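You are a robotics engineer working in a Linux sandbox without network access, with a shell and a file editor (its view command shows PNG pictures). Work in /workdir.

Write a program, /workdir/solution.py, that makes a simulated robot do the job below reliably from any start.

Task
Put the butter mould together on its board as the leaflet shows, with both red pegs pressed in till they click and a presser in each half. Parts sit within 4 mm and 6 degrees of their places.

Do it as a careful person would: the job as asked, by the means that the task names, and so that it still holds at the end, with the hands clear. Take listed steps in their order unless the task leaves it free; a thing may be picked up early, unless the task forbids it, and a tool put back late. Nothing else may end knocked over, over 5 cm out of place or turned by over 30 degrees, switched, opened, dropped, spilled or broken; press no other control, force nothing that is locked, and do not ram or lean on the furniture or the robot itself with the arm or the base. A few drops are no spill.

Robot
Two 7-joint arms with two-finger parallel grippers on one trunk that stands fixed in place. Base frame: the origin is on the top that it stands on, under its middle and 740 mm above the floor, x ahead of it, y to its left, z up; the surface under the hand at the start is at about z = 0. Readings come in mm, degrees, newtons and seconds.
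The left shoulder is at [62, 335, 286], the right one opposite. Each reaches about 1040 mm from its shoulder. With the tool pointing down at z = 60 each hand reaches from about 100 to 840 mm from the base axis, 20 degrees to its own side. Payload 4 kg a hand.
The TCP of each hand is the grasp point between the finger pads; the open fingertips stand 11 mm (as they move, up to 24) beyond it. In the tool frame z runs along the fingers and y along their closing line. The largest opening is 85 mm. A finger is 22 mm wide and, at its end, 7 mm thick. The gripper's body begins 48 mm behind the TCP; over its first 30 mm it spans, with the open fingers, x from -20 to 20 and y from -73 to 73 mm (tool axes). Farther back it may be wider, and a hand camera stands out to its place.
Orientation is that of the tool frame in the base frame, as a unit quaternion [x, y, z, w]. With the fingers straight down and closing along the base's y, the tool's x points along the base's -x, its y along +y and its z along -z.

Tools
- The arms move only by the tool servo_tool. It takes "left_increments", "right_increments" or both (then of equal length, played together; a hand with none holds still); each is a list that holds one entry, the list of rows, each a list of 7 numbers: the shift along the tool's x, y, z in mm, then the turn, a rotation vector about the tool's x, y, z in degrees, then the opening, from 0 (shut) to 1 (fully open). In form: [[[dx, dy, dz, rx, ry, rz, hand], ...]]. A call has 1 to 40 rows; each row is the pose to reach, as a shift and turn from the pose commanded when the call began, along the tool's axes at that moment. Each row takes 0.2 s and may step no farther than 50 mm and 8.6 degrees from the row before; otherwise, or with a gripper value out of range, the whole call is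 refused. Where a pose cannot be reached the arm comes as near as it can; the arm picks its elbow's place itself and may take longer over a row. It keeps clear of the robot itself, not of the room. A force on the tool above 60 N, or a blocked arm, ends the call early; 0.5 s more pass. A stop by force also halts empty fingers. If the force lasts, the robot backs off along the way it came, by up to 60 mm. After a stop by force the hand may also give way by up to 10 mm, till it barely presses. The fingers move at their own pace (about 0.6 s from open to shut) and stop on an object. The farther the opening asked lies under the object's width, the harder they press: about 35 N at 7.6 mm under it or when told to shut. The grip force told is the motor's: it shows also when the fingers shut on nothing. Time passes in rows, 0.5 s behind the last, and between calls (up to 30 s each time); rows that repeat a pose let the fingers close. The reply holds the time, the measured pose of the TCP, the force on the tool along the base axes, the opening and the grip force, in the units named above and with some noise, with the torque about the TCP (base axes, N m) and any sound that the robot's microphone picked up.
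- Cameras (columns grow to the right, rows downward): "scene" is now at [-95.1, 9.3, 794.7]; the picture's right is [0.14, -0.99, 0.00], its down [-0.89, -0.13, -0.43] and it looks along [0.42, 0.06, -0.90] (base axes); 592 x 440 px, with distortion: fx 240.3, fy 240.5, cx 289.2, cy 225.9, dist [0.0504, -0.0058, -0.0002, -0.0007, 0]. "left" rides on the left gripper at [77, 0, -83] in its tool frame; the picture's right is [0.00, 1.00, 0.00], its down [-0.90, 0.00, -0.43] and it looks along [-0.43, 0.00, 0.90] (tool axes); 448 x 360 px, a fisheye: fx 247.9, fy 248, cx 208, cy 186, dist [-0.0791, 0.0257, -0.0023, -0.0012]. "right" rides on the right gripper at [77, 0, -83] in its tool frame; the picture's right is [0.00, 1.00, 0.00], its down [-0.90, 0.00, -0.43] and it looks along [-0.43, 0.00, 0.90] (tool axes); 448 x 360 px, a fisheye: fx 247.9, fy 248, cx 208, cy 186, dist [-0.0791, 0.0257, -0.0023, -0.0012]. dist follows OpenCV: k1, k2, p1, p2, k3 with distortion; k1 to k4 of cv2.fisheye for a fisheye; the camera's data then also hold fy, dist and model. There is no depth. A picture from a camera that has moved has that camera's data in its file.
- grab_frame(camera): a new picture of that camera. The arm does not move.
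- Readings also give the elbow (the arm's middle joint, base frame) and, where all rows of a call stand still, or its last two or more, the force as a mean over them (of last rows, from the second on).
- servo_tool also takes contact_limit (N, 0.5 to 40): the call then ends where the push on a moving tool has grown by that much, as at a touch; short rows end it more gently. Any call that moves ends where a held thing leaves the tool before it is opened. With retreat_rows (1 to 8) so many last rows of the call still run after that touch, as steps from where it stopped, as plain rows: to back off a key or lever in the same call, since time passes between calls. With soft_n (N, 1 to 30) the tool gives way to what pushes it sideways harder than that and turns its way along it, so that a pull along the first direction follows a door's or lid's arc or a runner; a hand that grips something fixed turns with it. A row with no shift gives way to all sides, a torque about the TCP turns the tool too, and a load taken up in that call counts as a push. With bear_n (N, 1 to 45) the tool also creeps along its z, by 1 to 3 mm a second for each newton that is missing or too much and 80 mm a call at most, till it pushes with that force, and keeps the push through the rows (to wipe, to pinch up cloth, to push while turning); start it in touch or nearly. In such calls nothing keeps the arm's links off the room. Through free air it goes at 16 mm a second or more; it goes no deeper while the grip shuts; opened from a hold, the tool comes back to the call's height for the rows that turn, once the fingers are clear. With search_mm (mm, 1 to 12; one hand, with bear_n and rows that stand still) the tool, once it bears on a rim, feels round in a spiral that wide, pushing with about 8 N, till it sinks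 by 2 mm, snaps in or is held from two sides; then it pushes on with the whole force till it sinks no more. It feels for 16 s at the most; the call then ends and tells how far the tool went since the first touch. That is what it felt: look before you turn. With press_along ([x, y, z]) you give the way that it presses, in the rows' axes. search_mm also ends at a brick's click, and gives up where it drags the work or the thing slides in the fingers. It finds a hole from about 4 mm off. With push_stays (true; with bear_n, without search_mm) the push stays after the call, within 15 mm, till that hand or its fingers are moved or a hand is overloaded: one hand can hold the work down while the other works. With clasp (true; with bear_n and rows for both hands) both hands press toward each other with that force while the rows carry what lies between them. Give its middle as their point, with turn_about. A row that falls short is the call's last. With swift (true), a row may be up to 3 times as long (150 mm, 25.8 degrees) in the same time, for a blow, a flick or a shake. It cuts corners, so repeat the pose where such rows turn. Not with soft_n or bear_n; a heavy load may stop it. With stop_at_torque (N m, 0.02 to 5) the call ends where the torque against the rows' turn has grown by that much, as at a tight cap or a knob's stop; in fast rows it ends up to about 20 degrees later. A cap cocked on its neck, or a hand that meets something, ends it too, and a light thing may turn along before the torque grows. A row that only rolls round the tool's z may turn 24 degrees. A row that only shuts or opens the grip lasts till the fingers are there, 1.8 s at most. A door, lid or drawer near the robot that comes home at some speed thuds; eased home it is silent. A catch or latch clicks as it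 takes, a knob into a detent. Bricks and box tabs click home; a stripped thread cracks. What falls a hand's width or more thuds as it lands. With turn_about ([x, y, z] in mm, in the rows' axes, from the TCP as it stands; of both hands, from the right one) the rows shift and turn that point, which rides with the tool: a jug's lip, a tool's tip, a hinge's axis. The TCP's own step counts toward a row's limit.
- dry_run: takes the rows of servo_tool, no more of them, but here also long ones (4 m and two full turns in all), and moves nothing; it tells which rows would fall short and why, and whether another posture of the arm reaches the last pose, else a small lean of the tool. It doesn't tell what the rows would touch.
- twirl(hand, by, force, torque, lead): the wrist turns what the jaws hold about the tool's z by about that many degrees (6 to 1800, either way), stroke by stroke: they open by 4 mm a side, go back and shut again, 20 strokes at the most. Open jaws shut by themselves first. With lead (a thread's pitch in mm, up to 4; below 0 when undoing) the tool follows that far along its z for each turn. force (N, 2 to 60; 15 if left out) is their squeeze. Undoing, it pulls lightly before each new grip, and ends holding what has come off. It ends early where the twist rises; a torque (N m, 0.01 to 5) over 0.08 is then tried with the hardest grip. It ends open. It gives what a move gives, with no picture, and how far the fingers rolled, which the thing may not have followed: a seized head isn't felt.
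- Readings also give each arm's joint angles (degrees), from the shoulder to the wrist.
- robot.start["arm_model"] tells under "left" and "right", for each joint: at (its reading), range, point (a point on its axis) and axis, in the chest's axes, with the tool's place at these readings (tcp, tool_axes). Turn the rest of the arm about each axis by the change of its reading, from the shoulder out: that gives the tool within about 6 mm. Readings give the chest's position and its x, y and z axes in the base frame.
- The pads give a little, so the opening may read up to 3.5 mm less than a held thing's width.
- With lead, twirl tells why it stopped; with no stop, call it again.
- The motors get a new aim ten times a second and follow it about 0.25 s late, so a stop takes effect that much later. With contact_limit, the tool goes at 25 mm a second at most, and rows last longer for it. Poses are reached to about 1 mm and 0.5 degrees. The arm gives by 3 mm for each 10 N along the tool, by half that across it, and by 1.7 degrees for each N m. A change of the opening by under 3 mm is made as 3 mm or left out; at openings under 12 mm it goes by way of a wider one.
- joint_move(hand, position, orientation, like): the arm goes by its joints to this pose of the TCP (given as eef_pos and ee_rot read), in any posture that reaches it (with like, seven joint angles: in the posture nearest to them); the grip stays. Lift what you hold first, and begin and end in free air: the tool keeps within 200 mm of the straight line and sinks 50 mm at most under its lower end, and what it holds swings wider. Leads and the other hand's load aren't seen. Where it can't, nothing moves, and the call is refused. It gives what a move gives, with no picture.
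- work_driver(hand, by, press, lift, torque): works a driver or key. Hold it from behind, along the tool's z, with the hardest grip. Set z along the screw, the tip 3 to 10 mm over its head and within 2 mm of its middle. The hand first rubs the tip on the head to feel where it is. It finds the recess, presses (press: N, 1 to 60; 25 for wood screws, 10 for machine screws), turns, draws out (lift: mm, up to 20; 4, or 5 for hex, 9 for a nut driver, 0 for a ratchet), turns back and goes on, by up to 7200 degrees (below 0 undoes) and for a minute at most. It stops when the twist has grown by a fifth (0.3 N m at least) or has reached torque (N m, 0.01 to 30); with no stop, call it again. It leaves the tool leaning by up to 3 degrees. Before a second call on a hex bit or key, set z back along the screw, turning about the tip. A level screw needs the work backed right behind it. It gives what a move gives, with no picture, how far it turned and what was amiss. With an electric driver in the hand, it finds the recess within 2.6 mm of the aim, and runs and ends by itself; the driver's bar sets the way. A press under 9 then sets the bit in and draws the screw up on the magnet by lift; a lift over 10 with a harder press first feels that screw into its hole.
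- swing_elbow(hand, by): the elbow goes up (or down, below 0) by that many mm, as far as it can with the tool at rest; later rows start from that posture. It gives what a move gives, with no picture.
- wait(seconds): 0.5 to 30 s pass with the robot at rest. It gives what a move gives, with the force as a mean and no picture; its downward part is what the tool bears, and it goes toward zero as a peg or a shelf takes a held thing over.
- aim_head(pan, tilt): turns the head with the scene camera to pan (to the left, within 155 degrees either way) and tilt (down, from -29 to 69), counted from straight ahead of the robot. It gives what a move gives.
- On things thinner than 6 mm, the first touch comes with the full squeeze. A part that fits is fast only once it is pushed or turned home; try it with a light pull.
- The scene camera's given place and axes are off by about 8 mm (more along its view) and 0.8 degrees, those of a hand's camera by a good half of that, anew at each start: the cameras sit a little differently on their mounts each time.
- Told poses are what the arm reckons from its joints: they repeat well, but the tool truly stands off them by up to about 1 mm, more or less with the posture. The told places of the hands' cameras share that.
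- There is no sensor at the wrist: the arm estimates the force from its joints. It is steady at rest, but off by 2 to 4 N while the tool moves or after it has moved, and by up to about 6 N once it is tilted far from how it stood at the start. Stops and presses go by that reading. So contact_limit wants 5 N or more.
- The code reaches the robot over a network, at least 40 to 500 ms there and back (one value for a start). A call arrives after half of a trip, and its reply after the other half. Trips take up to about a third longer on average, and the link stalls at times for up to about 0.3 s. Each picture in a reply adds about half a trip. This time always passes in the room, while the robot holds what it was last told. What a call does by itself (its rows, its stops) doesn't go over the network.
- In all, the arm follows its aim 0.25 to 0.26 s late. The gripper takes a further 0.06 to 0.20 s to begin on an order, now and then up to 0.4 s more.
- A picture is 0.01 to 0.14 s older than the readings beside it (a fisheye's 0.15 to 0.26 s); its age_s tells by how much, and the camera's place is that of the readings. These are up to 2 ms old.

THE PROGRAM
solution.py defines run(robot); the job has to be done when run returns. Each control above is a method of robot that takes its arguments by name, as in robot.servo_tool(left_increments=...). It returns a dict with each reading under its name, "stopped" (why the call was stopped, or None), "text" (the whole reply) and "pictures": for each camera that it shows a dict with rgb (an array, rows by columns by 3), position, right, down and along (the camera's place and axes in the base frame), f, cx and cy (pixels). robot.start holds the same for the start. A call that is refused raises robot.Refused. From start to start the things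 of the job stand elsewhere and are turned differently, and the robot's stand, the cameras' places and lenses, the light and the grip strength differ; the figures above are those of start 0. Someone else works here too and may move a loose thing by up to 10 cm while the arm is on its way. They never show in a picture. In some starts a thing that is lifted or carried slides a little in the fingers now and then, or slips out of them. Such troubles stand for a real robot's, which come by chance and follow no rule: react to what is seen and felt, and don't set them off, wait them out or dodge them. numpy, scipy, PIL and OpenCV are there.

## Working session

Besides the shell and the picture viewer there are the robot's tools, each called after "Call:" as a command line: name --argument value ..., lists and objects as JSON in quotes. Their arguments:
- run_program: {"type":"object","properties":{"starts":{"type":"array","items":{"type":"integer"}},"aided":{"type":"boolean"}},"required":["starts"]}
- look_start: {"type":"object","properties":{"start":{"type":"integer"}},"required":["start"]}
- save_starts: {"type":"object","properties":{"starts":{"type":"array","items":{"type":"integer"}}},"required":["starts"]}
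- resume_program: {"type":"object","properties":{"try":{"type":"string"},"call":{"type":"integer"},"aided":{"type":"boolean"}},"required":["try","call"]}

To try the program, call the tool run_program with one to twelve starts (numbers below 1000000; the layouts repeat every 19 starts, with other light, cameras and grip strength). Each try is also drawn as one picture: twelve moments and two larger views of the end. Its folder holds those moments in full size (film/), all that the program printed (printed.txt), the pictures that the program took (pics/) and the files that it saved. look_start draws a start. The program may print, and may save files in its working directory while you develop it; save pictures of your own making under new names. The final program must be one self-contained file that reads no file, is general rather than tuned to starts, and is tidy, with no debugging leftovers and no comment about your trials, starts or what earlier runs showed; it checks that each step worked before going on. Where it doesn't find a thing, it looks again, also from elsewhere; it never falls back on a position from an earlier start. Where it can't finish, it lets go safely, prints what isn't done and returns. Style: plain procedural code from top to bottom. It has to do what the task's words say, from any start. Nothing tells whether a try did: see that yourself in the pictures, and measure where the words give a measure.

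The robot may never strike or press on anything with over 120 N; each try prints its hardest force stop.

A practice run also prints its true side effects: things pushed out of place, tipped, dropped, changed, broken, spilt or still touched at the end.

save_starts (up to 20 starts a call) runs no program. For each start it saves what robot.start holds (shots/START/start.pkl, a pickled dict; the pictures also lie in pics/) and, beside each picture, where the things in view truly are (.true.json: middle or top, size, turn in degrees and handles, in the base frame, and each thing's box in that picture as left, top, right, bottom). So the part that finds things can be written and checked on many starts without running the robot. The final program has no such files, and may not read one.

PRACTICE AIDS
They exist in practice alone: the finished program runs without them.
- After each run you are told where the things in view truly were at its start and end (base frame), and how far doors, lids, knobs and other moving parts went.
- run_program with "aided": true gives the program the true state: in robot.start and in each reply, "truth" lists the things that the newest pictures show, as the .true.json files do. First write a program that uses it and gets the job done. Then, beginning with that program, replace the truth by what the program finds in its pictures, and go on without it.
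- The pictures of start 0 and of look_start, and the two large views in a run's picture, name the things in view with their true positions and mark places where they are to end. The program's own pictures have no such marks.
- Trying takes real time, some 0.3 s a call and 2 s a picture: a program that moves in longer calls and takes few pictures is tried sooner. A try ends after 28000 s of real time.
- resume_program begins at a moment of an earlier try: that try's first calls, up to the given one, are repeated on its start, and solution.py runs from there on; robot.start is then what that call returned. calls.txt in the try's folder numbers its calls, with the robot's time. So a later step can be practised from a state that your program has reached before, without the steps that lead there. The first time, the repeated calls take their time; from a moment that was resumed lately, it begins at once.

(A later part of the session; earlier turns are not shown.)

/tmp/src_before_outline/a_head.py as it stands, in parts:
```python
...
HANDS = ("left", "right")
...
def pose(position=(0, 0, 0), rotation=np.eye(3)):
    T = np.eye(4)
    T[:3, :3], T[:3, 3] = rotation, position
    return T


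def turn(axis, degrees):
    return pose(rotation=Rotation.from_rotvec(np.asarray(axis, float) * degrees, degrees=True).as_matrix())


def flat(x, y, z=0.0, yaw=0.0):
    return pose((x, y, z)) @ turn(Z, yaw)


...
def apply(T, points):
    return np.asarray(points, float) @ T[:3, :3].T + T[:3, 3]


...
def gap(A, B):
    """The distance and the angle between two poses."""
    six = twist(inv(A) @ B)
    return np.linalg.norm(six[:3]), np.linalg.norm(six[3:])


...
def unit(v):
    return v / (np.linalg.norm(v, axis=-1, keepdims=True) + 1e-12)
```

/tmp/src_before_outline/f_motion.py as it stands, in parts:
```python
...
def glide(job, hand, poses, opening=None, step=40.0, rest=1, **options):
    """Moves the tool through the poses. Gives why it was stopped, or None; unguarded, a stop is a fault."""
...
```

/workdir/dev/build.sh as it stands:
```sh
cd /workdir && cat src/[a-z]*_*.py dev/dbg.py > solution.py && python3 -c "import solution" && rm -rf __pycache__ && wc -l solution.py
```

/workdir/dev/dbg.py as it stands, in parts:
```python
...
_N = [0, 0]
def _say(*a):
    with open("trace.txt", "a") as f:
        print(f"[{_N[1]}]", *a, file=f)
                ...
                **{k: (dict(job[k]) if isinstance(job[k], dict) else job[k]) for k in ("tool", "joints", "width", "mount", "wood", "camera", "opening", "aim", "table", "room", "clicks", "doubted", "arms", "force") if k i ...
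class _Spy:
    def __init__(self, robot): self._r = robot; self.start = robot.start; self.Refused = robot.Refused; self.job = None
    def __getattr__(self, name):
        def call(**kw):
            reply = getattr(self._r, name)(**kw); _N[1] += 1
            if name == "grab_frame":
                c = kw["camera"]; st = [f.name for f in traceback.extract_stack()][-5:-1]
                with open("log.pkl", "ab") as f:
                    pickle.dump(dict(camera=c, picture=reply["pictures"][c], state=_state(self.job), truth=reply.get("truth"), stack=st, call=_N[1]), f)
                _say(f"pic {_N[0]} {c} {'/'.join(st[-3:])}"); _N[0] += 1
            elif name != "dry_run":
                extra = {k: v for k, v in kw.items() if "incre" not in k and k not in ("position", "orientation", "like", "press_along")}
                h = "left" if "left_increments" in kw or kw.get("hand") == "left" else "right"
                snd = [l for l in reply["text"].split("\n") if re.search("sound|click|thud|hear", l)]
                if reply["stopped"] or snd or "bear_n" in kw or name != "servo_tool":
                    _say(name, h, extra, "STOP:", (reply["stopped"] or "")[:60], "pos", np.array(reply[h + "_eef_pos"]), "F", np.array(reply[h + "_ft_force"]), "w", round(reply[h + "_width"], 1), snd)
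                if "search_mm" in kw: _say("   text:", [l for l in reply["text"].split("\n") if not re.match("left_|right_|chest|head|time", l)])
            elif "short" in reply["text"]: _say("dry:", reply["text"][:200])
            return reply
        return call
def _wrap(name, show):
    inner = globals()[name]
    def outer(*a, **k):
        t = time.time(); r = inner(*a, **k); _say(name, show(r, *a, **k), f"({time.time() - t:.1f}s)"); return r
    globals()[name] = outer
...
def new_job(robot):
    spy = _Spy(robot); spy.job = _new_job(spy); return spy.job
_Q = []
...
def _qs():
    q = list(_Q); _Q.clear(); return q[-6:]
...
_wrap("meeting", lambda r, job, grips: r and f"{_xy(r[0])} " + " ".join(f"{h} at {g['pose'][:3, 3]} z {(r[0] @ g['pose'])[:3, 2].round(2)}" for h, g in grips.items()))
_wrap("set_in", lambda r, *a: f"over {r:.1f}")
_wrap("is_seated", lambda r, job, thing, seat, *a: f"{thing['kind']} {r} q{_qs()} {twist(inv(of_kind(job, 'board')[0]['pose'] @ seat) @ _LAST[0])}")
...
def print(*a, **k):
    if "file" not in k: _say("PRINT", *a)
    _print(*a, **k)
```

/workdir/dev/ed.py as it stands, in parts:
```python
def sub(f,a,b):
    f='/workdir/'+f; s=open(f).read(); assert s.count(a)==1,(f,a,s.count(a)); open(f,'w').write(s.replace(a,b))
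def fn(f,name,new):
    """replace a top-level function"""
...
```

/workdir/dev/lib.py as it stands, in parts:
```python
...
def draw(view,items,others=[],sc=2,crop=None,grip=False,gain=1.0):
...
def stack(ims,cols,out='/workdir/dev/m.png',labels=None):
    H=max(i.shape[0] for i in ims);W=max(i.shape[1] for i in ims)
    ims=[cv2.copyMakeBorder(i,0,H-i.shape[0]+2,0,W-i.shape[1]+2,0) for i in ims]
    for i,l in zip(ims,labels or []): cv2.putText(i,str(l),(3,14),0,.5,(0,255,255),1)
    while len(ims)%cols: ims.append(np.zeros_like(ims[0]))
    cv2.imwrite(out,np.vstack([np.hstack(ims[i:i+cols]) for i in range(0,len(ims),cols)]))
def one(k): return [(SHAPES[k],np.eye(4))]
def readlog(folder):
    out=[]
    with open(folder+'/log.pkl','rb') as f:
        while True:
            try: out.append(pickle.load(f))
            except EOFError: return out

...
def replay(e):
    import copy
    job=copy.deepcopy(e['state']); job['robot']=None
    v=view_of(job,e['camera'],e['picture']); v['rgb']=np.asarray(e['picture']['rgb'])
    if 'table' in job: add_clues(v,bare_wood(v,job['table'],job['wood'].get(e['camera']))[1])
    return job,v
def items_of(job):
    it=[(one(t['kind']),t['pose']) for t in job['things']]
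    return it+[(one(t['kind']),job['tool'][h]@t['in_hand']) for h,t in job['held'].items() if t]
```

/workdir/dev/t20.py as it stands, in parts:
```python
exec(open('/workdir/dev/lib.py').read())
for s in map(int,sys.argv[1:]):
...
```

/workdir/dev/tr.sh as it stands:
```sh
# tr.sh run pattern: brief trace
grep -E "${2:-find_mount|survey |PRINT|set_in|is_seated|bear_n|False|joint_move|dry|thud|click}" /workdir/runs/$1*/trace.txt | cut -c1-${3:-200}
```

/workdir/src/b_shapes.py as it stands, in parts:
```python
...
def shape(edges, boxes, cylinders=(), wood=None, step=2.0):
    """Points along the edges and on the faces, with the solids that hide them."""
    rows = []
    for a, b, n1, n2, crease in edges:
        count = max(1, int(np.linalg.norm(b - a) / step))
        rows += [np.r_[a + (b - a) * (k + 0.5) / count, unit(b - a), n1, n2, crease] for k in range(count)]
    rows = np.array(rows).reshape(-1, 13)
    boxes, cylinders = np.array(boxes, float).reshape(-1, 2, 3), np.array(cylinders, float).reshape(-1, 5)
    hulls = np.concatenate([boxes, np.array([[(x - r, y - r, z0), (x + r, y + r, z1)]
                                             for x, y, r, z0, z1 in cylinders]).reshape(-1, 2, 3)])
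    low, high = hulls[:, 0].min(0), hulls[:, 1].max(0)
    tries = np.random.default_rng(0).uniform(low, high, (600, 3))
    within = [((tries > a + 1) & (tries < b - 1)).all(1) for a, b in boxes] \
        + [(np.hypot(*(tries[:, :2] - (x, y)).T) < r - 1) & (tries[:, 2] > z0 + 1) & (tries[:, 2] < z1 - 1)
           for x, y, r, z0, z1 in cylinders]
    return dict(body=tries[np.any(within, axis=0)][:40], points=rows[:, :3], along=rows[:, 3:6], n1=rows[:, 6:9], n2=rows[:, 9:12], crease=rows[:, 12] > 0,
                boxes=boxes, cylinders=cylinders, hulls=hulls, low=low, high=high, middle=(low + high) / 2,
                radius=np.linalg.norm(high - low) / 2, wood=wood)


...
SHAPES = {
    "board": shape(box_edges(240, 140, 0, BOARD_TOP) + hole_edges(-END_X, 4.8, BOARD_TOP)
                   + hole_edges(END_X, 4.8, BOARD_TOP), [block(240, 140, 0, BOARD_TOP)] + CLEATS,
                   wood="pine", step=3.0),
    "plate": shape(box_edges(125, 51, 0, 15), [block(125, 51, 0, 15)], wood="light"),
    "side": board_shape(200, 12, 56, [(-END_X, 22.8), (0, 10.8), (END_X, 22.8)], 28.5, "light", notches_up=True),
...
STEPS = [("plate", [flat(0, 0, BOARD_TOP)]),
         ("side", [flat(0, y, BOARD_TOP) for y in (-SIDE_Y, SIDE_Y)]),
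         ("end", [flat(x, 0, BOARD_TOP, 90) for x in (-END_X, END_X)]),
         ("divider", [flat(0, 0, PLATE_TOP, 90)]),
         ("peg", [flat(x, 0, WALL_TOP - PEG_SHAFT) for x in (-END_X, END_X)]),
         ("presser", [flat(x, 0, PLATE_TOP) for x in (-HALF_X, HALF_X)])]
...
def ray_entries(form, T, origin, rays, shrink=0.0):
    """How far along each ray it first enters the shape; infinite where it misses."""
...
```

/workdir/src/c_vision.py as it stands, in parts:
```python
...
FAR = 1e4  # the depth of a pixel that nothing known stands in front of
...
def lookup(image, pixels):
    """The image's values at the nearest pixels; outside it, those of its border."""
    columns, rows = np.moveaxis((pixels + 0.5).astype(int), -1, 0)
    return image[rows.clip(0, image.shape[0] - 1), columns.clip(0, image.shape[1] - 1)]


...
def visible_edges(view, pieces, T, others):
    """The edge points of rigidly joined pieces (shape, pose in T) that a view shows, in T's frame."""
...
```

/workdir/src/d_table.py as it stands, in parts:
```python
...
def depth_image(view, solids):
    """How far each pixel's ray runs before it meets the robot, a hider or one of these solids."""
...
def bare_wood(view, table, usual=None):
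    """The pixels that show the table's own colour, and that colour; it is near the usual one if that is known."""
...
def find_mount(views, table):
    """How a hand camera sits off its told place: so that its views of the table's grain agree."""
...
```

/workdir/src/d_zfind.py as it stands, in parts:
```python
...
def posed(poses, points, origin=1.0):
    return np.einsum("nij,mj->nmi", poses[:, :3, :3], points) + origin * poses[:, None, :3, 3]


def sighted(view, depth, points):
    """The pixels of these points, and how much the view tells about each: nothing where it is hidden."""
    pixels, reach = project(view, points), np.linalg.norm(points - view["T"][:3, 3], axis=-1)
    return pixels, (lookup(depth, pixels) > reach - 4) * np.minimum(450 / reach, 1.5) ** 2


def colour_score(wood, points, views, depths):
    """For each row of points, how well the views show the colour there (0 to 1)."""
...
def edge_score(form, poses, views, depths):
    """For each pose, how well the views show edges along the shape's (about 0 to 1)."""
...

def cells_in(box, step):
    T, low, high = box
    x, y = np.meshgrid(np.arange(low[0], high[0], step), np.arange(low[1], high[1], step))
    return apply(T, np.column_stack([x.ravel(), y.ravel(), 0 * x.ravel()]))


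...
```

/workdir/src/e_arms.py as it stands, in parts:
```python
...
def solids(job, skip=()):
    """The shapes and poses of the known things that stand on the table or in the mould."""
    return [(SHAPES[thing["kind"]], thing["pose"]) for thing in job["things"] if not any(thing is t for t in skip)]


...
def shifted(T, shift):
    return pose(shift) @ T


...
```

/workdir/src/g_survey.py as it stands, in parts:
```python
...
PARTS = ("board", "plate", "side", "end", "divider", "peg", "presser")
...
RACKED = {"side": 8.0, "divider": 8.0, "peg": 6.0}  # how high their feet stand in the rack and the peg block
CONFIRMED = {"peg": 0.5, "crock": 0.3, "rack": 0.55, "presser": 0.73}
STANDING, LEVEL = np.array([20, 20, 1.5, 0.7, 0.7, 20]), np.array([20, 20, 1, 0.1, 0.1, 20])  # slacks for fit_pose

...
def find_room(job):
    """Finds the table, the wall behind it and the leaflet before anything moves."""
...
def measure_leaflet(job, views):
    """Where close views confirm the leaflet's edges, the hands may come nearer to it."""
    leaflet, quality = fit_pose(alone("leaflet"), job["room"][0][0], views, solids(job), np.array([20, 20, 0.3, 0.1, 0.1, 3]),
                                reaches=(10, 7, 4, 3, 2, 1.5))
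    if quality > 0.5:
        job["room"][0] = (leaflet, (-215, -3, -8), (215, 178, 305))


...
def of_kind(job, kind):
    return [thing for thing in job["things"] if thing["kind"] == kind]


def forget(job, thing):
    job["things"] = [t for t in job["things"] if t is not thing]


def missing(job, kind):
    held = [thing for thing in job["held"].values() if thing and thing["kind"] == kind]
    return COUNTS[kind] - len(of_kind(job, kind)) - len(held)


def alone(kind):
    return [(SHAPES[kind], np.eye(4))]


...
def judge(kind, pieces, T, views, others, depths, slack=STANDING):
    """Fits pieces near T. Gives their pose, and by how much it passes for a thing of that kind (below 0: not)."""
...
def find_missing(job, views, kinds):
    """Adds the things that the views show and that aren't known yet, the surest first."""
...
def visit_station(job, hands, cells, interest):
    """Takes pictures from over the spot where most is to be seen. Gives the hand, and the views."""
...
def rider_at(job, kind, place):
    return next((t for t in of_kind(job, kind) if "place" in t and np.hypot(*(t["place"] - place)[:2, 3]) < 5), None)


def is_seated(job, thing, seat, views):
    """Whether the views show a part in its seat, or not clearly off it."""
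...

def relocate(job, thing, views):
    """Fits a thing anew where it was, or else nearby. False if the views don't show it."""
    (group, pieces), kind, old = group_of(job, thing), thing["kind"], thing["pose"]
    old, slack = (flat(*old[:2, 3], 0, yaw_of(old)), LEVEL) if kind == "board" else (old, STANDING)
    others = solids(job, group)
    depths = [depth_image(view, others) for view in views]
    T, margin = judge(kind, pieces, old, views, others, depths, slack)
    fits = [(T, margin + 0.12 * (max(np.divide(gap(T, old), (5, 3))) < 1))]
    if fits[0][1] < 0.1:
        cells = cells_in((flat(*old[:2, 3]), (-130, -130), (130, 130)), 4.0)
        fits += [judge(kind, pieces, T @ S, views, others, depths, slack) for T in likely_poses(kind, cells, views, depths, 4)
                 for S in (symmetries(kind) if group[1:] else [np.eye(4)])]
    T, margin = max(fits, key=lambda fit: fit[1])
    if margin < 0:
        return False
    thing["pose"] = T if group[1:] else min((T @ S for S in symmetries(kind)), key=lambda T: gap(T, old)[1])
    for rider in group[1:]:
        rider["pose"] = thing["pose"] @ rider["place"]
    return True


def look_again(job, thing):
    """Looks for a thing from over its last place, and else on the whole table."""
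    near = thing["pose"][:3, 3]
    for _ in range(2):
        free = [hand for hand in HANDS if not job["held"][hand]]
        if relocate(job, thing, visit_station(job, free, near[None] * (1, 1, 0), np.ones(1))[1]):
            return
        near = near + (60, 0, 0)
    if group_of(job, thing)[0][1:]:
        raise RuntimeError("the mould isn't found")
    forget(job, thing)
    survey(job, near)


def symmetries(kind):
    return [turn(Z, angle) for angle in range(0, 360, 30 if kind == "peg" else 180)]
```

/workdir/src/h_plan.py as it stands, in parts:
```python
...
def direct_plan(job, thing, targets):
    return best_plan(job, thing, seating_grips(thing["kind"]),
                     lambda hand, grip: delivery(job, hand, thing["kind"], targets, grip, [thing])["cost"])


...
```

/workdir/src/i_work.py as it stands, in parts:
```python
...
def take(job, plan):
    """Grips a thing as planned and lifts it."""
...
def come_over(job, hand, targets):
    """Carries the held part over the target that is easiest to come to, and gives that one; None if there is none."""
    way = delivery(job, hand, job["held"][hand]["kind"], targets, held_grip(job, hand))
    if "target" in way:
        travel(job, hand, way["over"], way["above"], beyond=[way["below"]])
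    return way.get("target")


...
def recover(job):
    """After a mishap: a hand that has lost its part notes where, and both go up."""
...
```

```bash
cd /workdir && cat > /tmp/e.py <<'EOF'
exec(open('/workdir/dev/ed.py').read())
f='src/d_zfind.py'
sub(f,'''def cells_in(box, step):''','''def ground_map(others):
    """Gives a function for the height of the table, or of the solids on it, under any points."""
    corner, sky = np.array([-400, -1000]), 1e5 * Z
    cells = cells_in((np.eye(4), corner, (1000, 1000)), 2.0)
    rays, heights = unit(cells - sky), np.zeros(len(cells))
    for form, T in others:
        heights = np.maximum(heights, sky[2] + rays[:, 2] * ray_entries(form, T, sky, rays))
    return lambda points: lookup(heights.reshape(1000, 700), (points[..., :2] - corner) / 2)


def search_fallen(form, rests, cells, views, others, count):
    """The likeliest poses of a shape that lies anyhow over one of the cells, on the table or on other things."""
    random, ground, depths = np.random.default_rng(0), ground_map(others), [depth_image(view, others) for view in views]
    alike = [depth_image(view, [solid for solid in others if solid[0]["wood"] == form["wood"]]) for view in views]
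    views = [dict(view, likely={form["wood"]: np.minimum(view["likely"][form["wood"]], np.where(depth < FAR, 0.35, 1))})
             for view, depth in zip(views, alike)]
    skin = np.vstack([random.permutation(form["points"])[:60], form["body"][:15]]) - form["middle"]

    def resting(middles, turns, on_top):
        poses = np.tile(np.eye(4), (len(middles), 1, 1))
        poses[:, :3, :3], poses[:, :2, 3] = turns.as_matrix(), middles[:, :2]
        points = posed(poses, skin)
        poses[:, 2, 3] = (ground(points) * on_top[:, None] - points[..., 2]).max(1)
        return poses @ pose(-form["middle"])

    score = np.max([colour_score(form["wood"], (cells + (ground(cells) + rise)[:, None] * Z)[:, None], views, depths)
                    for rise in (5, 15, 30)], axis=0)
    cells, size = cells[np.argsort(-score)[:int(12 * form["radius"])]], 60000
    middles, on_top = random.choice(cells, size) + random.normal(0, 3, (size, 3)), random.random(size) < 0.75
    rests = Rotation.from_rotvec(random.choice(rests, size), degrees=True)
    leans = Rotation.from_rotvec(random.normal(0, 1, (size, 3)) * random.choice((0, 0, 0.15, 0.5), (size, 1)))
    turns = Rotation.from_rotvec(random.uniform(0, 2 * np.pi, (size, 1)) * Z) * leans * rests
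    poses = resting(middles, turns, on_top)
    order = np.argsort(-colour_score(form["wood"], posed(poses, form["body"][:16]), views, depths))[:5000]
    poses, on_top = poses[order], on_top[order]
    rate = lambda poses: colour_score(form["wood"], posed(poses, form["body"]), views, depths) \\
        + 1.5 * edge_score(form, poses, views, depths)
    score = rate(poses)
    for kept, spread in zip(np.geomspace(1000, 150, 40).astype(int), np.geomspace(7, 1.5, 40)):
        order = np.argsort(-score)[:kept]
        poses, on_top, score = poses[order], on_top[order], score[order]
        change = random.normal(0, spread, (kept, 6)) * (random.random((kept, 6)) < 0.45)
        turns = Rotation.from_matrix(poses[:, :3, :3]) * Rotation.from_rotvec(change[:, 3:] / form["girths"])
        tried = resting(posed(poses, form["middle"][None])[:, 0] + change[:, :3], turns, on_top)
        better = rate(tried)
        poses[better > score], score = tried[better > score], np.maximum(better, score)
    best, marks = [], posed(poses, np.array([form["low"], form["high"]]).mean(0) + np.diag(form["high"] - form["low"]) / 2)
    while len(best) < count and score.max() > 0.3:
        best.append(poses[score.argmax()])
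        score = np.where(np.abs(marks - marks[score.argmax()])[:, 2 * (not len(form["boxes"])):].max((1, 2)) > 7, score, -1)
    return best


def cells_in(box, step):''')
sub('src/b_shapes.py','''radius=np.linalg.norm(high - low) / 2, wood=wood)''','''radius=np.linalg.norm(high - low) / 2, girths=np.sqrt(((high - low) ** 2).sum() - (high - low) ** 2) / 2, wood=wood)''')
f='src/g_survey.py'
sub(f,'''CONFIRMED =''','''# The turns (rotation vectors) after which a part lies still on a level.
RESTS = {"plate": [(0, 0, 0), (0, 0, 0), (90, 0, 0)], "side": [(0, 0, 0), (90, 0, 0), (90, 0, 0), (180, 0, 0)],
         "end": [(0, 0, 0), (90, 0, 0), (90, 0, 0), (180, 0, 0), (0, 90, 0)], "peg": [(86, 0, 0), (86, 0, 0), (0, 0, 0)],
         "divider": [(0, 0, 0), (90, 0, 0), (90, 0, 0), (180, 0, 0)], "presser": [(0, 0, 0), (104, 0, 0), (0, 108, 0)]}
CONFIRMED =''')
sub(f,'''STANDING, LEVEL = np.array([20, 20, 1.5, 0.7, 0.7, 20]), np.array([20, 20, 1, 0.1, 0.1, 20])  # slacks for fit_pose''',
'''# Slacks for fit_pose: for the board, for a thing whose height and tilt are known, and for one that has fallen.
LEVEL, STANDING, FALLEN = np.array([(20, 20, 1, 0.1, 0.1, 20), (20, 20, 1.5, 0.7, 0.7, 20), (10, 10, 6, 10, 10, 10)])''')
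fn(f,'survey','''
def tour(job, focus, spread):
    """Looks from one spot after another, first near the focus. Yields the latest views once both cameras are calibrated."""
    cells = cells_in(job["table"], 40.0)
    cells = cells[cells[:, 0] > -60]
    interest = 0.03 + np.exp(-(np.linalg.norm((cells - focus)[:, :2], axis=1) / spread) ** 2)
    views = {hand: [] for hand in HANDS}
    for _ in range(10):
        free = [hand for hand in HANDS if not job["held"][hand]]
        hand, new = visit_station(job, [hand for hand in free if hand not in job["wood"]] or free, cells, interest)
        views[hand] += new
        for view in new:
            interest = interest * (1 - 0.5 * np.minimum(sighted(view, depth_image(view, []), cells)[1], 1.4))
        if hand not in job["wood"] and len(views[hand]) > len(new):
            job["mount"][hand], agreeing = find_mount(views[hand], job["table"])
            if agreeing > (300 if len(views[hand]) < 8 else 60):
                job["wood"][hand] = np.median([bare_wood(view, job["table"])[1] for view in views[hand]], axis=0)
        if len(job["wood"]) == len(HANDS):
            yield views["left"][-6:] + views["right"][-6:]


def survey(job):
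    """Looks over the table till all the parts are known."""
    for views in tour(job, apply(job["table"][0], (-30, 0, 0)), 600):
        find_missing(job, views, PARTS + ("block", "crock"))
        if not any(missing(job, kind) for kind in PARTS):
            find_missing(job, views, ("rack",))
            return measure_leaflet(job, views)
    raise RuntimeError("not found: " + ", ".join(kind for kind in PARTS if missing(job, kind)))
''')
fn(f,'look_again','''
def seats_of(job, kind):
    return [place for k, places in STEPS if k == kind for place in places if not rider_at(job, kind, place)]


def find_fallen(job, kind, views, cells, least):
    """Looks for a part in its seats and anyhow over the cells, and adds it if it passes by the least margin."""
    form, others, board = SHAPES[kind], solids(job), of_kind(job, "board")[0]["pose"]
    depths, flip = [depth_image(view, others) for view in views], pose(form["middle"]) @ turn(X, 180) @ pose(-form["middle"])
    poses = search_fallen(form, RESTS[kind], cells, views, others, 8)
    poses += [T @ flip for T in poses[:4] if kind in ("side", "end", "divider")]
    poses += [shifted(board @ seat, rise * Z) for seat in seats_of(job, kind) for rise in range(0, 45, 7)]
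    T, margin = max([judge(kind, alone(kind), T, views, others, depths, FALLEN) for T in poses], key=lambda fit: fit[1])
    if margin > least:
        job["things"].append(dict(kind=kind, pose=T))
        adopt(job, job["things"][-1], views)
    return margin > least


def adopt(job, thing, views):
    """A part that is found in a seat belongs to the mould; a peg may still stand over its seat."""
    board, kind = of_kind(job, "board")[0]["pose"], thing["kind"]
    for place in seats_of(job, kind):
        seat = min((place @ S for S in symmetries(kind)), key=lambda seat: gap(board @ seat, thing["pose"])[1])
        seat = shifted(seat, np.clip((thing["pose"] - board @ seat)[2, 3], 0, 50) * Z * (kind == "peg"))
        if gap(board @ seat, thing["pose"])[0] < 5 and is_seated(job, thing, seat, views):
            thing.update(place=seat, pose=board @ seat, locked=kind != "peg")


def look_again(job, thing):
    """Looks for a thing from over its last place, and else on the whole table."""
    near, cells = thing["pose"][:3, 3], cells_in(job["table"], 5.0)
    if thing["kind"] != "board":
        forget(job, thing)
    for count, views in enumerate(tour(job, near, 120)):
        if thing["kind"] == "board" and (relocate(job, thing, views) or relocate(job, thing, views, cells)):
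            return
        within = cells[np.linalg.norm((cells - near)[:, :2], axis=1) < 250 * max(count, 1)]
        for kind in PARTS[1:]:
            while missing(job, kind) and find_fallen(job, kind, views, within, 0.1 * (count == 0)):
                pass
        if thing["kind"] != "board" and not any(missing(job, kind) for kind in PARTS):
            return
    raise RuntimeError(f"the {thing['kind']} was not found")
''')
sub(f,'''def relocate(job, thing, views):
    """Fits a thing anew where it was, or else nearby. False if the views don't show it."""''','''def relocate(job, thing, views, cells=None):
    """Fits a thing anew where it was, or else nearby or over the cells. False if the views don't show it."""''')
sub(f,'''    if fits[0][1] < 0.1:
        cells = cells_in((flat(*old[:2, 3]), (-130, -130), (130, 130)), 4.0)
''','''    if fits[0][1] < 0.1 and old[2, 2] > 0.99:
        cells = cells_in((flat(*old[:2, 3]), (-130, -130), (130, 130)), 4.0) if cells is None else cells
''')
f='dev/dbg.py'
sub(f,'''            reply = getattr(self._r, name)(**kw); _N[1] += 1
''','''            reply = _dropping(self, kw) if name == "servo_tool" else None
            reply = reply or getattr(self._r, name)(**kw); _N[1] += 1
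''')
sub(f,'''class _Spy:''','''_DROP = dict(left=None, right=None)  # mm still to go till the fingers open
def _dropping(spy, kw):
    h = "left" if "left_increments" in kw else "right"; held = spy.job["held"][h]
    if _DROP[h] is None or not held or "bear_n" in kw: return None
    rows = [list(r) for r in kw[h + "_increments"][0]]
    run = np.cumsum(np.linalg.norm(np.diff(np.vstack([np.zeros(3), np.array(rows)[:, :3]]), axis=0), axis=1))
    if run[-1] < _DROP[h]:
        _DROP[h] -= run[-1]; return None
    k = int(np.argmax(run >= _DROP[h])); rows = (rows + [rows[-1]] * 2)[:min(k + 2, 40)]; rows = [list(r) for r in rows]
    for r in rows[max(len(rows) - 3, 0):]: r[6] = (held["width"] + 5) / 85
    spy._r.servo_tool(**{h + "_increments": [rows]}); _N[1] += 1
    reply = spy._r.servo_tool(**{h + "_increments": [[[0.0] * 7] * 3]})
    _DROP[h] = None; reply["stopped"] = "the held thing left the tool (dev)"; return reply
class _Spy:''')
sub(f,'''_wrap("set_in",''','''_wrap("find_fallen", lambda r, job, kind, *a: f"{kind} {r} {sorted(_Q)[::-1][:4]} {(_qs() and '') or ''} {np.r_[apply(job['things'][-1]['pose'], SHAPES[kind]['middle']), job['things'][-1]['pose'][2, :3]].round(2) if r else ''} {'seated' if r and 'place' in job['things'][-1] else ''}")
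_wrap("set_in",''')
EOF
python /tmp/e.py; cat > dev/collect_drops.py <<'EOF'


def run(robot):
    job = new_job(robot); find_room(job); survey(job)
    rng = np.random.default_rng(int(abs(robot.start["left_eef_pos"][0] * 1000 + robot.start["right_eef_pos"][1] * 77)))
    board = of_kind(job, "board")[0]
    for thing in sorted([t for t in job["things"] if t["kind"] in PARTS[1:]], key=lambda t: PARTS.index(t["kind"])):
        kind = thing["kind"]; place = dict(STEPS)[kind][0]
        try:
            targets = [board["pose"] @ place @ S for S in symmetries(kind)]
            plan = direct_plan(job, thing, targets)
            if "hand" not in plan: continue
            hand = plan["hand"]
            _DROP[hand] = rng.uniform(40, 125) if rng.random() < 0.6 else rng.uniform(130, 330)
            _say("DROP", kind, round(_DROP[hand]))
            take(job, plan); come_over(job, hand, targets)
            _DROP[hand] = 0.1; glide(job, hand, [shifted(job["aim"][hand], d * X) for d in (5, 10)], step=5)
        except (RuntimeError, robot.Refused) as trouble:
            _DROP.update(left=None, right=None); recover(job)
        try:
            while job["doubted"]:
                lost = job["doubted"].pop(); near = lost["pose"][:3, 3]; forget(job, lost); _say("LOST", lost["kind"], near)
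                for count, views in zip(range(2), tour(job, near, 120)): pass
                cells = cells_in(job["table"], 5.0); _Q.clear()
                find_fallen(job, lost["kind"], views, cells[np.linalg.norm((cells - near)[:, :2], axis=1) < 250], 0)
        except (RuntimeError, robot.Refused) as trouble:
            print(trouble); recover(job)
EOF
sh dev/build.sh; cat > /tmp/t.py <<'EOF'
exec(open('/workdir/dev/lib.py').read())
L=readlog('/workdir/runs/010_start3')
print([(i,e['stack'][-2]) for i,e in enumerate(L)][52:62])
vs=[replay(L[i]) for i in (53,54,55,56)]; job=vs[0][0]; views=[v for _,v in vs]
print([t['kind'] for t in job['things']], [t for t in L[54]['truth'] if 'end' in t['name']])
near=np.array([252,450,0]); cells=cells_in(job['table'],5.0); t=time.time()
print(find_fallen(job,'end',views,cells[np.linalg.norm((cells - near)[:, :2], axis=1) < 250],0),time.time()-t,job['things'][-1])
stack([draw(v,items_of(job),sc=1.4) for v in views[:2]],2)
EOF
python /tmp/t.py
```

```text
1899 solution.py
[(52, 'look_at_load'), (53, 'visit_station'), (54, 'visit_station'), (55, 'take'), (56, 'take'), (57, 'look_at_load'), (58, 'look_at_load'), (59, 'look_at_load'), (60, 'look_at_load'), (61, 'fill')]
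['crock', 'board', 'peg', 'block', 'peg', 'divider', 'presser', 'presser', 'crock', 'rack', 'plate', 'side', 'side', 'end'] [{'name': 'thick end board', 'centre': [209.0, 134.0, 48.0], 'size': [108.0, 22.0, 56.0], 'yaw': -11.0, 'tilt': 0, 'foot_top_z': [20.0, 76.0]}, {'name': 'thick end board', 'centre': [250.0, 451.0, 28.0], 'size': [108.0, 22.0, 56.0], 'yaw': -162.0, 'tilt': 0, 'foot_top_z': [0.0, 56.0]}]
True 8.223906755447388 {'kind': 'end', 'pose': array([[ -0.95,   0.31,  -0.01, 250.22],
       [ -0.31,  -0.95,  -0.01, 449.79],
       [ -0.01,  -0.  ,   1.  ,   0.11],
       [  0.  ,   0.  ,   0.  ,   1.  ]])}
```

```bash
cd /workdir && sh dev/build.sh && cat dev/collect_drops.py >> solution.py
```

```text
1899 solution.py
```

Call:
run_program --starts '[0,3,8]' --aided true

```text
start 0: the program ran to its end; ended at 599 s after 328 calls; force stops 0; side effects: none; picture: runs/016_start0/film.png
truly, at the start (base frame, mm): mould board middle [184.0, 118.0, 14.0], turned 82.0 degrees; carved plate middle [357.0, 173.0, 8.0], turned 123.0 degrees; long side board middle [429.0, -217.0, 36.0], turned -98.0 degrees; thick end board middle [354.0, 314.0, 28.0], turned -107.0 degrees; butter presser middle [158.0, -141.0, 34.0], turned 140.0 degrees; long side board middle [481.0, -224.0, 36.0], turned -98.0 degrees; thick end board middle [175.0, 372.0, 28.0], turned 98.0 degrees; butter presser middle [460.0, -399.0, 34.0], turned 17.0 degrees; thin divider middle [378.0, -209.0, 28.0], turned -98.0 degrees; locking peg middle [235.0, -348.0, 50.0], turned -87.0 degrees; locking peg middle [285.0, -345.0, 50.0], turned -87.0 degrees; cream crock middle [620.0, -420.0, 59.0], turned -90.0 degrees; leaflet middle [637.0, 24.0, 133.0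], turned -89.0 degrees; draining rack middle [429.0, -217.0, 10.0], turned -98.0 degrees; peg block middle [260.0, -347.0, 23.0], turned -87.0 degrees
truly, at the end (base frame, mm): mould board middle [184.0, 118.0, 14.0], turned 82.0 degrees; carved plate middle [379.0, 77.0, 8.0], turned 124.0 degrees; long side board middle [429.0, -217.0, 36.0], turned -98.0 degrees; thick end board middle [354.0, 314.0, 28.0], turned -107.0 degrees; butter presser middle [162.0, -141.0, 34.0], turned 144.0 degrees; long side board middle [517.0, -171.0, 17.0], turned -88.0 degrees; thick end board middle [212.0, 308.0, 11.0], turned 23.0 degrees; butter presser middle [463.0, -399.0, 34.0], turned 18.0 degrees; thin divider middle [317.0, -200.0, 5.0], turned -98.0 degrees; locking peg middle [235.0, -348.0, 50.0], turned -98.0 degrees; locking peg middle [324.0, -147.0, 14.0], turned 11.0 degrees; peg block middle [260.0, -346.0, 23.0], turned -87.0 degrees; draining rack middle [428.0, -217.0, 10.0], turned -98.0 degrees

start 3: the program ran to its end; ended at 641 s after 340 calls; force stops 0; side effects: none; picture: runs/016_start3/film.png
truly, at the start (base frame, mm): mould board middle [226.0, 210.0, 14.0], turned -101.0 degrees; carved plate middle [394.0, 27.0, 8.0], turned 48.0 degrees; long side board middle [260.0, -229.0, 36.0], turned -59.0 degrees; thick end board middle [410.0, 247.0, 28.0], turned -20.0 degrees; butter presser middle [416.0, -229.0, 34.0], turned -12.0 degrees; long side board middle [305.0, -202.0, 36.0], turned -59.0 degrees; thick end board middle [249.0, 455.0, 28.0], turned -175.0 degrees; butter presser middle [215.0, -419.0, 34.0], turned -81.0 degrees; thin divider middle [216.0, -256.0, 28.0], turned -59.0 degrees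; locking peg middle [281.0, -403.0, 50.0], turned -92.0 degrees; locking peg middle [331.0, -404.0, 50.0], turned -92.0 degrees; leaflet middle [581.0, 21.0, 133.0], turned -91.0 degrees; cream crock middle [570.0, -470.0, 59.0], turned -90.0 degrees; peg block middle [306.0, -404.0, 23.0], turned -92.0 degrees; draining rack middle [260.0, -229.0, 10.0], turned -59.0 degrees; butter crock middle [570.0, 370.0, 59.0], turned -90.0 degrees
truly, at the end (base frame, mm): mould board middle [226.0, 210.0, 14.0], turned -101.0 degrees; carved plate middle [394.0, 28.0, 8.0], turned 54.0 degrees; long side board middle [261.0, -228.0, 36.0], turned -59.0 degrees; thick end board middle [431.0, 288.0, 11.0], turned -21.0 degrees; butter presser middle [400.0, -230.0, 34.0], turned -12.0 degrees; long side board middle [307.0, -203.0, 36.0], turned -61.0 degrees; thick end board middle [297.0, 384.0, 11.0], turned 171.0 degrees; butter presser middle [212.0, -422.0, 34.0], turned -81.0 degrees; thin divider middle [217.0, -254.0, 28.0], turned -59.0 degrees; locking peg middle [281.0, -403.0, 50.0], turned -97.0 degrees; locking peg middle [331.0, -405.0, 50.0], turned -92.0 degrees; leaflet middle [581.0, 21.0, 133.0], turned -91.0 degrees; draining rack middle [262.0, -228.0, 10.0], turned -59.0 degrees; peg block middle [306.0, -404.0, 23.0], turned -92.0 degrees; cream crock middle [570.0, -470.0, 59.0], turned -90.0 degrees

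start 8: the program ran to its end; ended at 638 s after 363 calls; force stops 0; side effects: none; picture: runs/016_start8/film.png
truly, at the start (base frame, mm): mould board middle [185.0, 58.0, 14.0], turned 64.0 degrees; carved plate middle [387.0, -31.0, 8.0], turned 129.0 degrees; long side board middle [214.0, -287.0, 36.0], turned -98.0 degrees; thick end board middle [381.0, 233.0, 28.0], turned 26.0 degrees; butter presser middle [481.0, -552.0, 34.0], turned 166.0 degrees; long side board middle [265.0, -294.0, 36.0], turned -98.0 degrees; thick end board middle [374.0, 408.0, 28.0], turned 88.0 degrees; butter presser middle [364.0, -271.0, 34.0], turned -54.0 degrees; thin divider middle [162.0, -280.0, 28.0], turned -98.0 degrees; locking peg middle [281.0, -438.0, 50.0], turned -100.0 degrees; locking peg middle [330.0, -447.0, 50.0], turned -100.0 degrees; leaflet middle [624.0, -25.0, 133.0], turned -91.0 degrees; peg block middle [305.0, -443.0, 23.0], turned -100.0 degrees; cream crock middle [620.0, -520.0, 59.0], turned -90.0 degrees; butter crock middle [620.0, 320.0, 59.0], turned -90.0 degrees
truly, at the end (base frame, mm): mould board middle [185.0, 58.0, 14.0], turned 64.0 degrees; carved plate middle [343.0, -1.0, 8.0], turned 141.0 degrees; long side board middle [214.0, -290.0, 36.0], turned -98.0 degrees; thick end board middle [360.0, 56.0, 21.0], turned 2.0 degrees; butter presser middle [541.0, -368.0, 19.0], turned 165.0 degrees; long side board middle [267.0, -289.0, 36.0], turned -99.0 degrees; thick end board middle [377.0, 413.0, 28.0], turned 92.0 degrees; butter presser middle [373.0, -278.0, 34.0], turned -66.0 degrees; thin divider middle [168.0, -225.0, 17.0], turned -115.0 degrees; locking peg middle [304.0, -247.0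, 7.0], turned 103.0 degrees; locking peg middle [330.0, -447.0, 50.0], turned -166.0 degrees; peg block middle [305.0, -443.0, 23.0], turned -100.0 degrees; cream crock middle [620.0, -520.0, 59.0], turned -90.0 degrees; draining rack middle [215.0, -287.0, 10.0], turned -98.0 degrees; leaflet middle [624.0, -25.0, 133.0], turned -91.0 degrees; butter crock middle [620.0, 320.0, 59.0], turned -90.0 degrees
```

```bash
cd /workdir; for s in 0 3 8; do echo == $s; sh dev/tr.sh 016_start$s "DROP|find_fallen|PRINT" 150; done; cat > dev/t21.py <<'EOF'
exec(open('/workdir/dev/lib.py').read())
# show the finds of a drop collection: t21.py run [indices]
ims=[];lab=[]
for f in sorted(glob.glob(f'/workdir/runs/{sys.argv[1]}*/log.pkl')):
    L=readlog(f[:-8]); idx=[i for i,e in enumerate(L) if 'tour' in e['stack'] and 'survey' not in e['stack']]
    for g in range(0,len(idx)-3,4):
        i=idx[g+3]
        if i+1>=len(L): continue
        before=L[i]['state']['things']; after=L[i+1]['state']['things']
        new=[t for t in after if not any(np.allclose(t['pose'],b['pose']) for b in before)]
        if not new: print('none',f,i); continue
        t=new[-1]
        if t['pose'][2,2]>.995 and len(sys.argv)<3: continue
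        vs=[replay(L[j])[1] for j in idx[g:g+4]]; oth=[(SHAPES[b['kind']],b['pose']) for b in before]
        vs.sort(key=lambda v:-visible_edges(v,one(t['kind']),t['pose'],oth)['weight'].sum())
        ims+=[draw(vs[0],[(one(t['kind']),t['pose'])],oth,sc=2,crop=300)]; lab.append(f"{f.split('start')[1][:2]} {i} {t['kind']}")
stack(ims,6,labels=lab)
EOF
python dev/t21.py 016
```

```text
== 0
[36] DROP plate 57
[43] DROP side 48
[71] find_fallen side True [0.81, 0.81, 0.8, 0.8]  [ 430.1 -217.9   36.4   -0.    -0.     1. ]  (9.5s)
[71] DROP side 186
[101] find_fallen side True [0.91, 0.9, 0.9, 0.9]  [ 517.2 -171.1   17.2   -0.     0.9   -0.4]  (8.1s)
[101] DROP end 227
[135] find_fallen end True [0.88, 0.88, 0.88, 0.88]  [212.7 306.8  11.7  -0.    1.    0. ]  (12.5s)
[135] DROP end 78
[164] find_fallen end True [0.8, 0.8, 0.8, 0.8]  [353.6 314.9  25.8  -0.    0.    1. ]  (9.4s)
[164] DROP divider 59
[194] find_fallen divider True [0.84, 0.84, 0.84, 0.82]  [ 318.4 -200.5    5.9    0.     1.     0. ]  (8.1s)
[194] DROP peg 316
[232] find_fallen peg True [0.86, 0.85, 0.85, 0.85]  [ 323.9 -146.6   14.9    0.3    0.9   -0.1]  (7.9s)
[232] DROP peg 122
[265] find_fallen peg True [0.91, 0.76, 0.75, 0.72]  [ 324.3 -156.2   38.8    0.8    0.3   -0.4]  (7.8s)
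[265] DROP presser 51
[294] find_fallen presser True [0.83, 0.83, 0.83, 0.83]  [ 462.8 -399.3   35.7   -0.     0.     1. ]  (7.9s)
[294] DROP presser 132
[328] find_fallen presser True [0.82, 0.82, 0.78, 0.78]  [ 162.3 -141.5   35.     0.    -0.     1. ]  (8.6s)
== 3
[45] DROP plate 97
[74] find_fallen plate True [0.94, 0.94, 0.94, 0.94]  [393.8  27.6   7.6  -0.    0.    1. ]  (6.6s)
[74] DROP side 85
[107] find_fallen side True [0.87, 0.87, 0.87, 0.76]  [ 260.2 -228.5   36.2   -0.     0.     1. ]  (10.0s)
[107] DROP side 112
[136] find_fallen side True [0.86, 0.86, 0.86, 0.86]  [ 305.8 -204.2   36.3    0.    -0.     1. ]  (12.2s)
[136] DROP end 283
[168] find_fallen end True [0.91, 0.91, 0.91, 0.91]  [297.  382.3  12.3  -0.    1.    0. ]  (9.9s)
[168] DROP end 49
[200] find_fallen end True [0.89, 0.89, 0.89, 0.89]  [430.6 286.9  11.    0.    1.    0. ]  (9.7s)
[200] DROP divider 41
[232] find_fallen divider True [0.76, 0.61, 0.61, 0.6]  [ 212.3 -257.7   28.6    0.    -0.3    1. ]  (8.0s)
[232] DROP peg 77
[259] find_fallen peg True [0.88, 0.78, 0.72, 0.68]  [ 330.  -405.5   48.7   -0.     0.     1. ]  (7.3s)
[259] DROP peg 79
[286] find_fallen peg True [0.89, 0.81, 0.73, 0.68]  [ 280.8 -402.    48.7   -0.    -0.     1. ]  (7.6s)
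[286] DROP presser 54
[313] find_fallen presser True [0.86, 0.86, 0.86, 0.86]  [ 211.6 -421.9   34.2   -0.    -0.     1. ]  (7.8s)
[313] DROP presser 114
[340] find_fallen presser True [0.89, 0.89, 0.88, 0.82]  [ 399.2 -229.6   34.9   -0.    -0.     1. ]  (8.6s)
== 8
[39] DROP plate 166
[69] find_fallen plate True [0.94, 0.94, 0.94, 0.94]  [341.7  -0.5   7.9  -0.    0.    1. ]  (8.0s)
[69] DROP side 298
[106] find_fallen side True [0.82, 0.82, 0.82, 0.82]  [ 265.6 -287.9   36.1   -0.    -0.     1. ]  (9.0s)
[106] DROP side 79
[137] find_fallen side True [0.82, 0.82, 0.82, 0.82]  [ 212.5 -289.    36.4   -0.     0.     1. ]  (12.4s)
[137] DROP end 56
[167] find_fallen end True [0.82, 0.81, 0.8, 0.69]  [376.2 412.7  28.9  -0.    0.    1. ]  (8.4s)
[167] DROP end 298
[208] find_fallen end True [0.85, 0.85, 0.85, 0.85]  [359.6  55.5  21.5  -0.1   1.    0.1]  (9.7s)
[208] DROP divider 200
[245] find_fallen divider True [0.87, 0.87, 0.87, 0.86]  [ 167.2 -225.1   17.5    0.2    1.    -0. ]  (7.9s)
[245] DROP peg 279
[277] find_fallen peg True [0.9, 0.89, 0.88, 0.87]  [ 331.2 -245.9   15.6    0.5    0.8   -0.2]  (7.6s)
[277] DROP peg 54
[304] find_fallen peg True [0.86, 0.8, 0.75, 0.54]  [ 331.1 -446.1   49.1   -0.    -0.1    1. ]  (7.4s)
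[304] DROP presser 212
[334] find_fallen presser True [0.78, 0.77, 0.77, 0.77]  [ 540.2 -366.3   17.9    0.     0.9   -0.3]  (7.8s)
[334] DROP presser 105
[363] find_fallen presser True [0.85, 0.85, 0.81, 0.8]  [ 372.3 -277.5   35.1    0.    -0.     1. ]  (7.5s)
```

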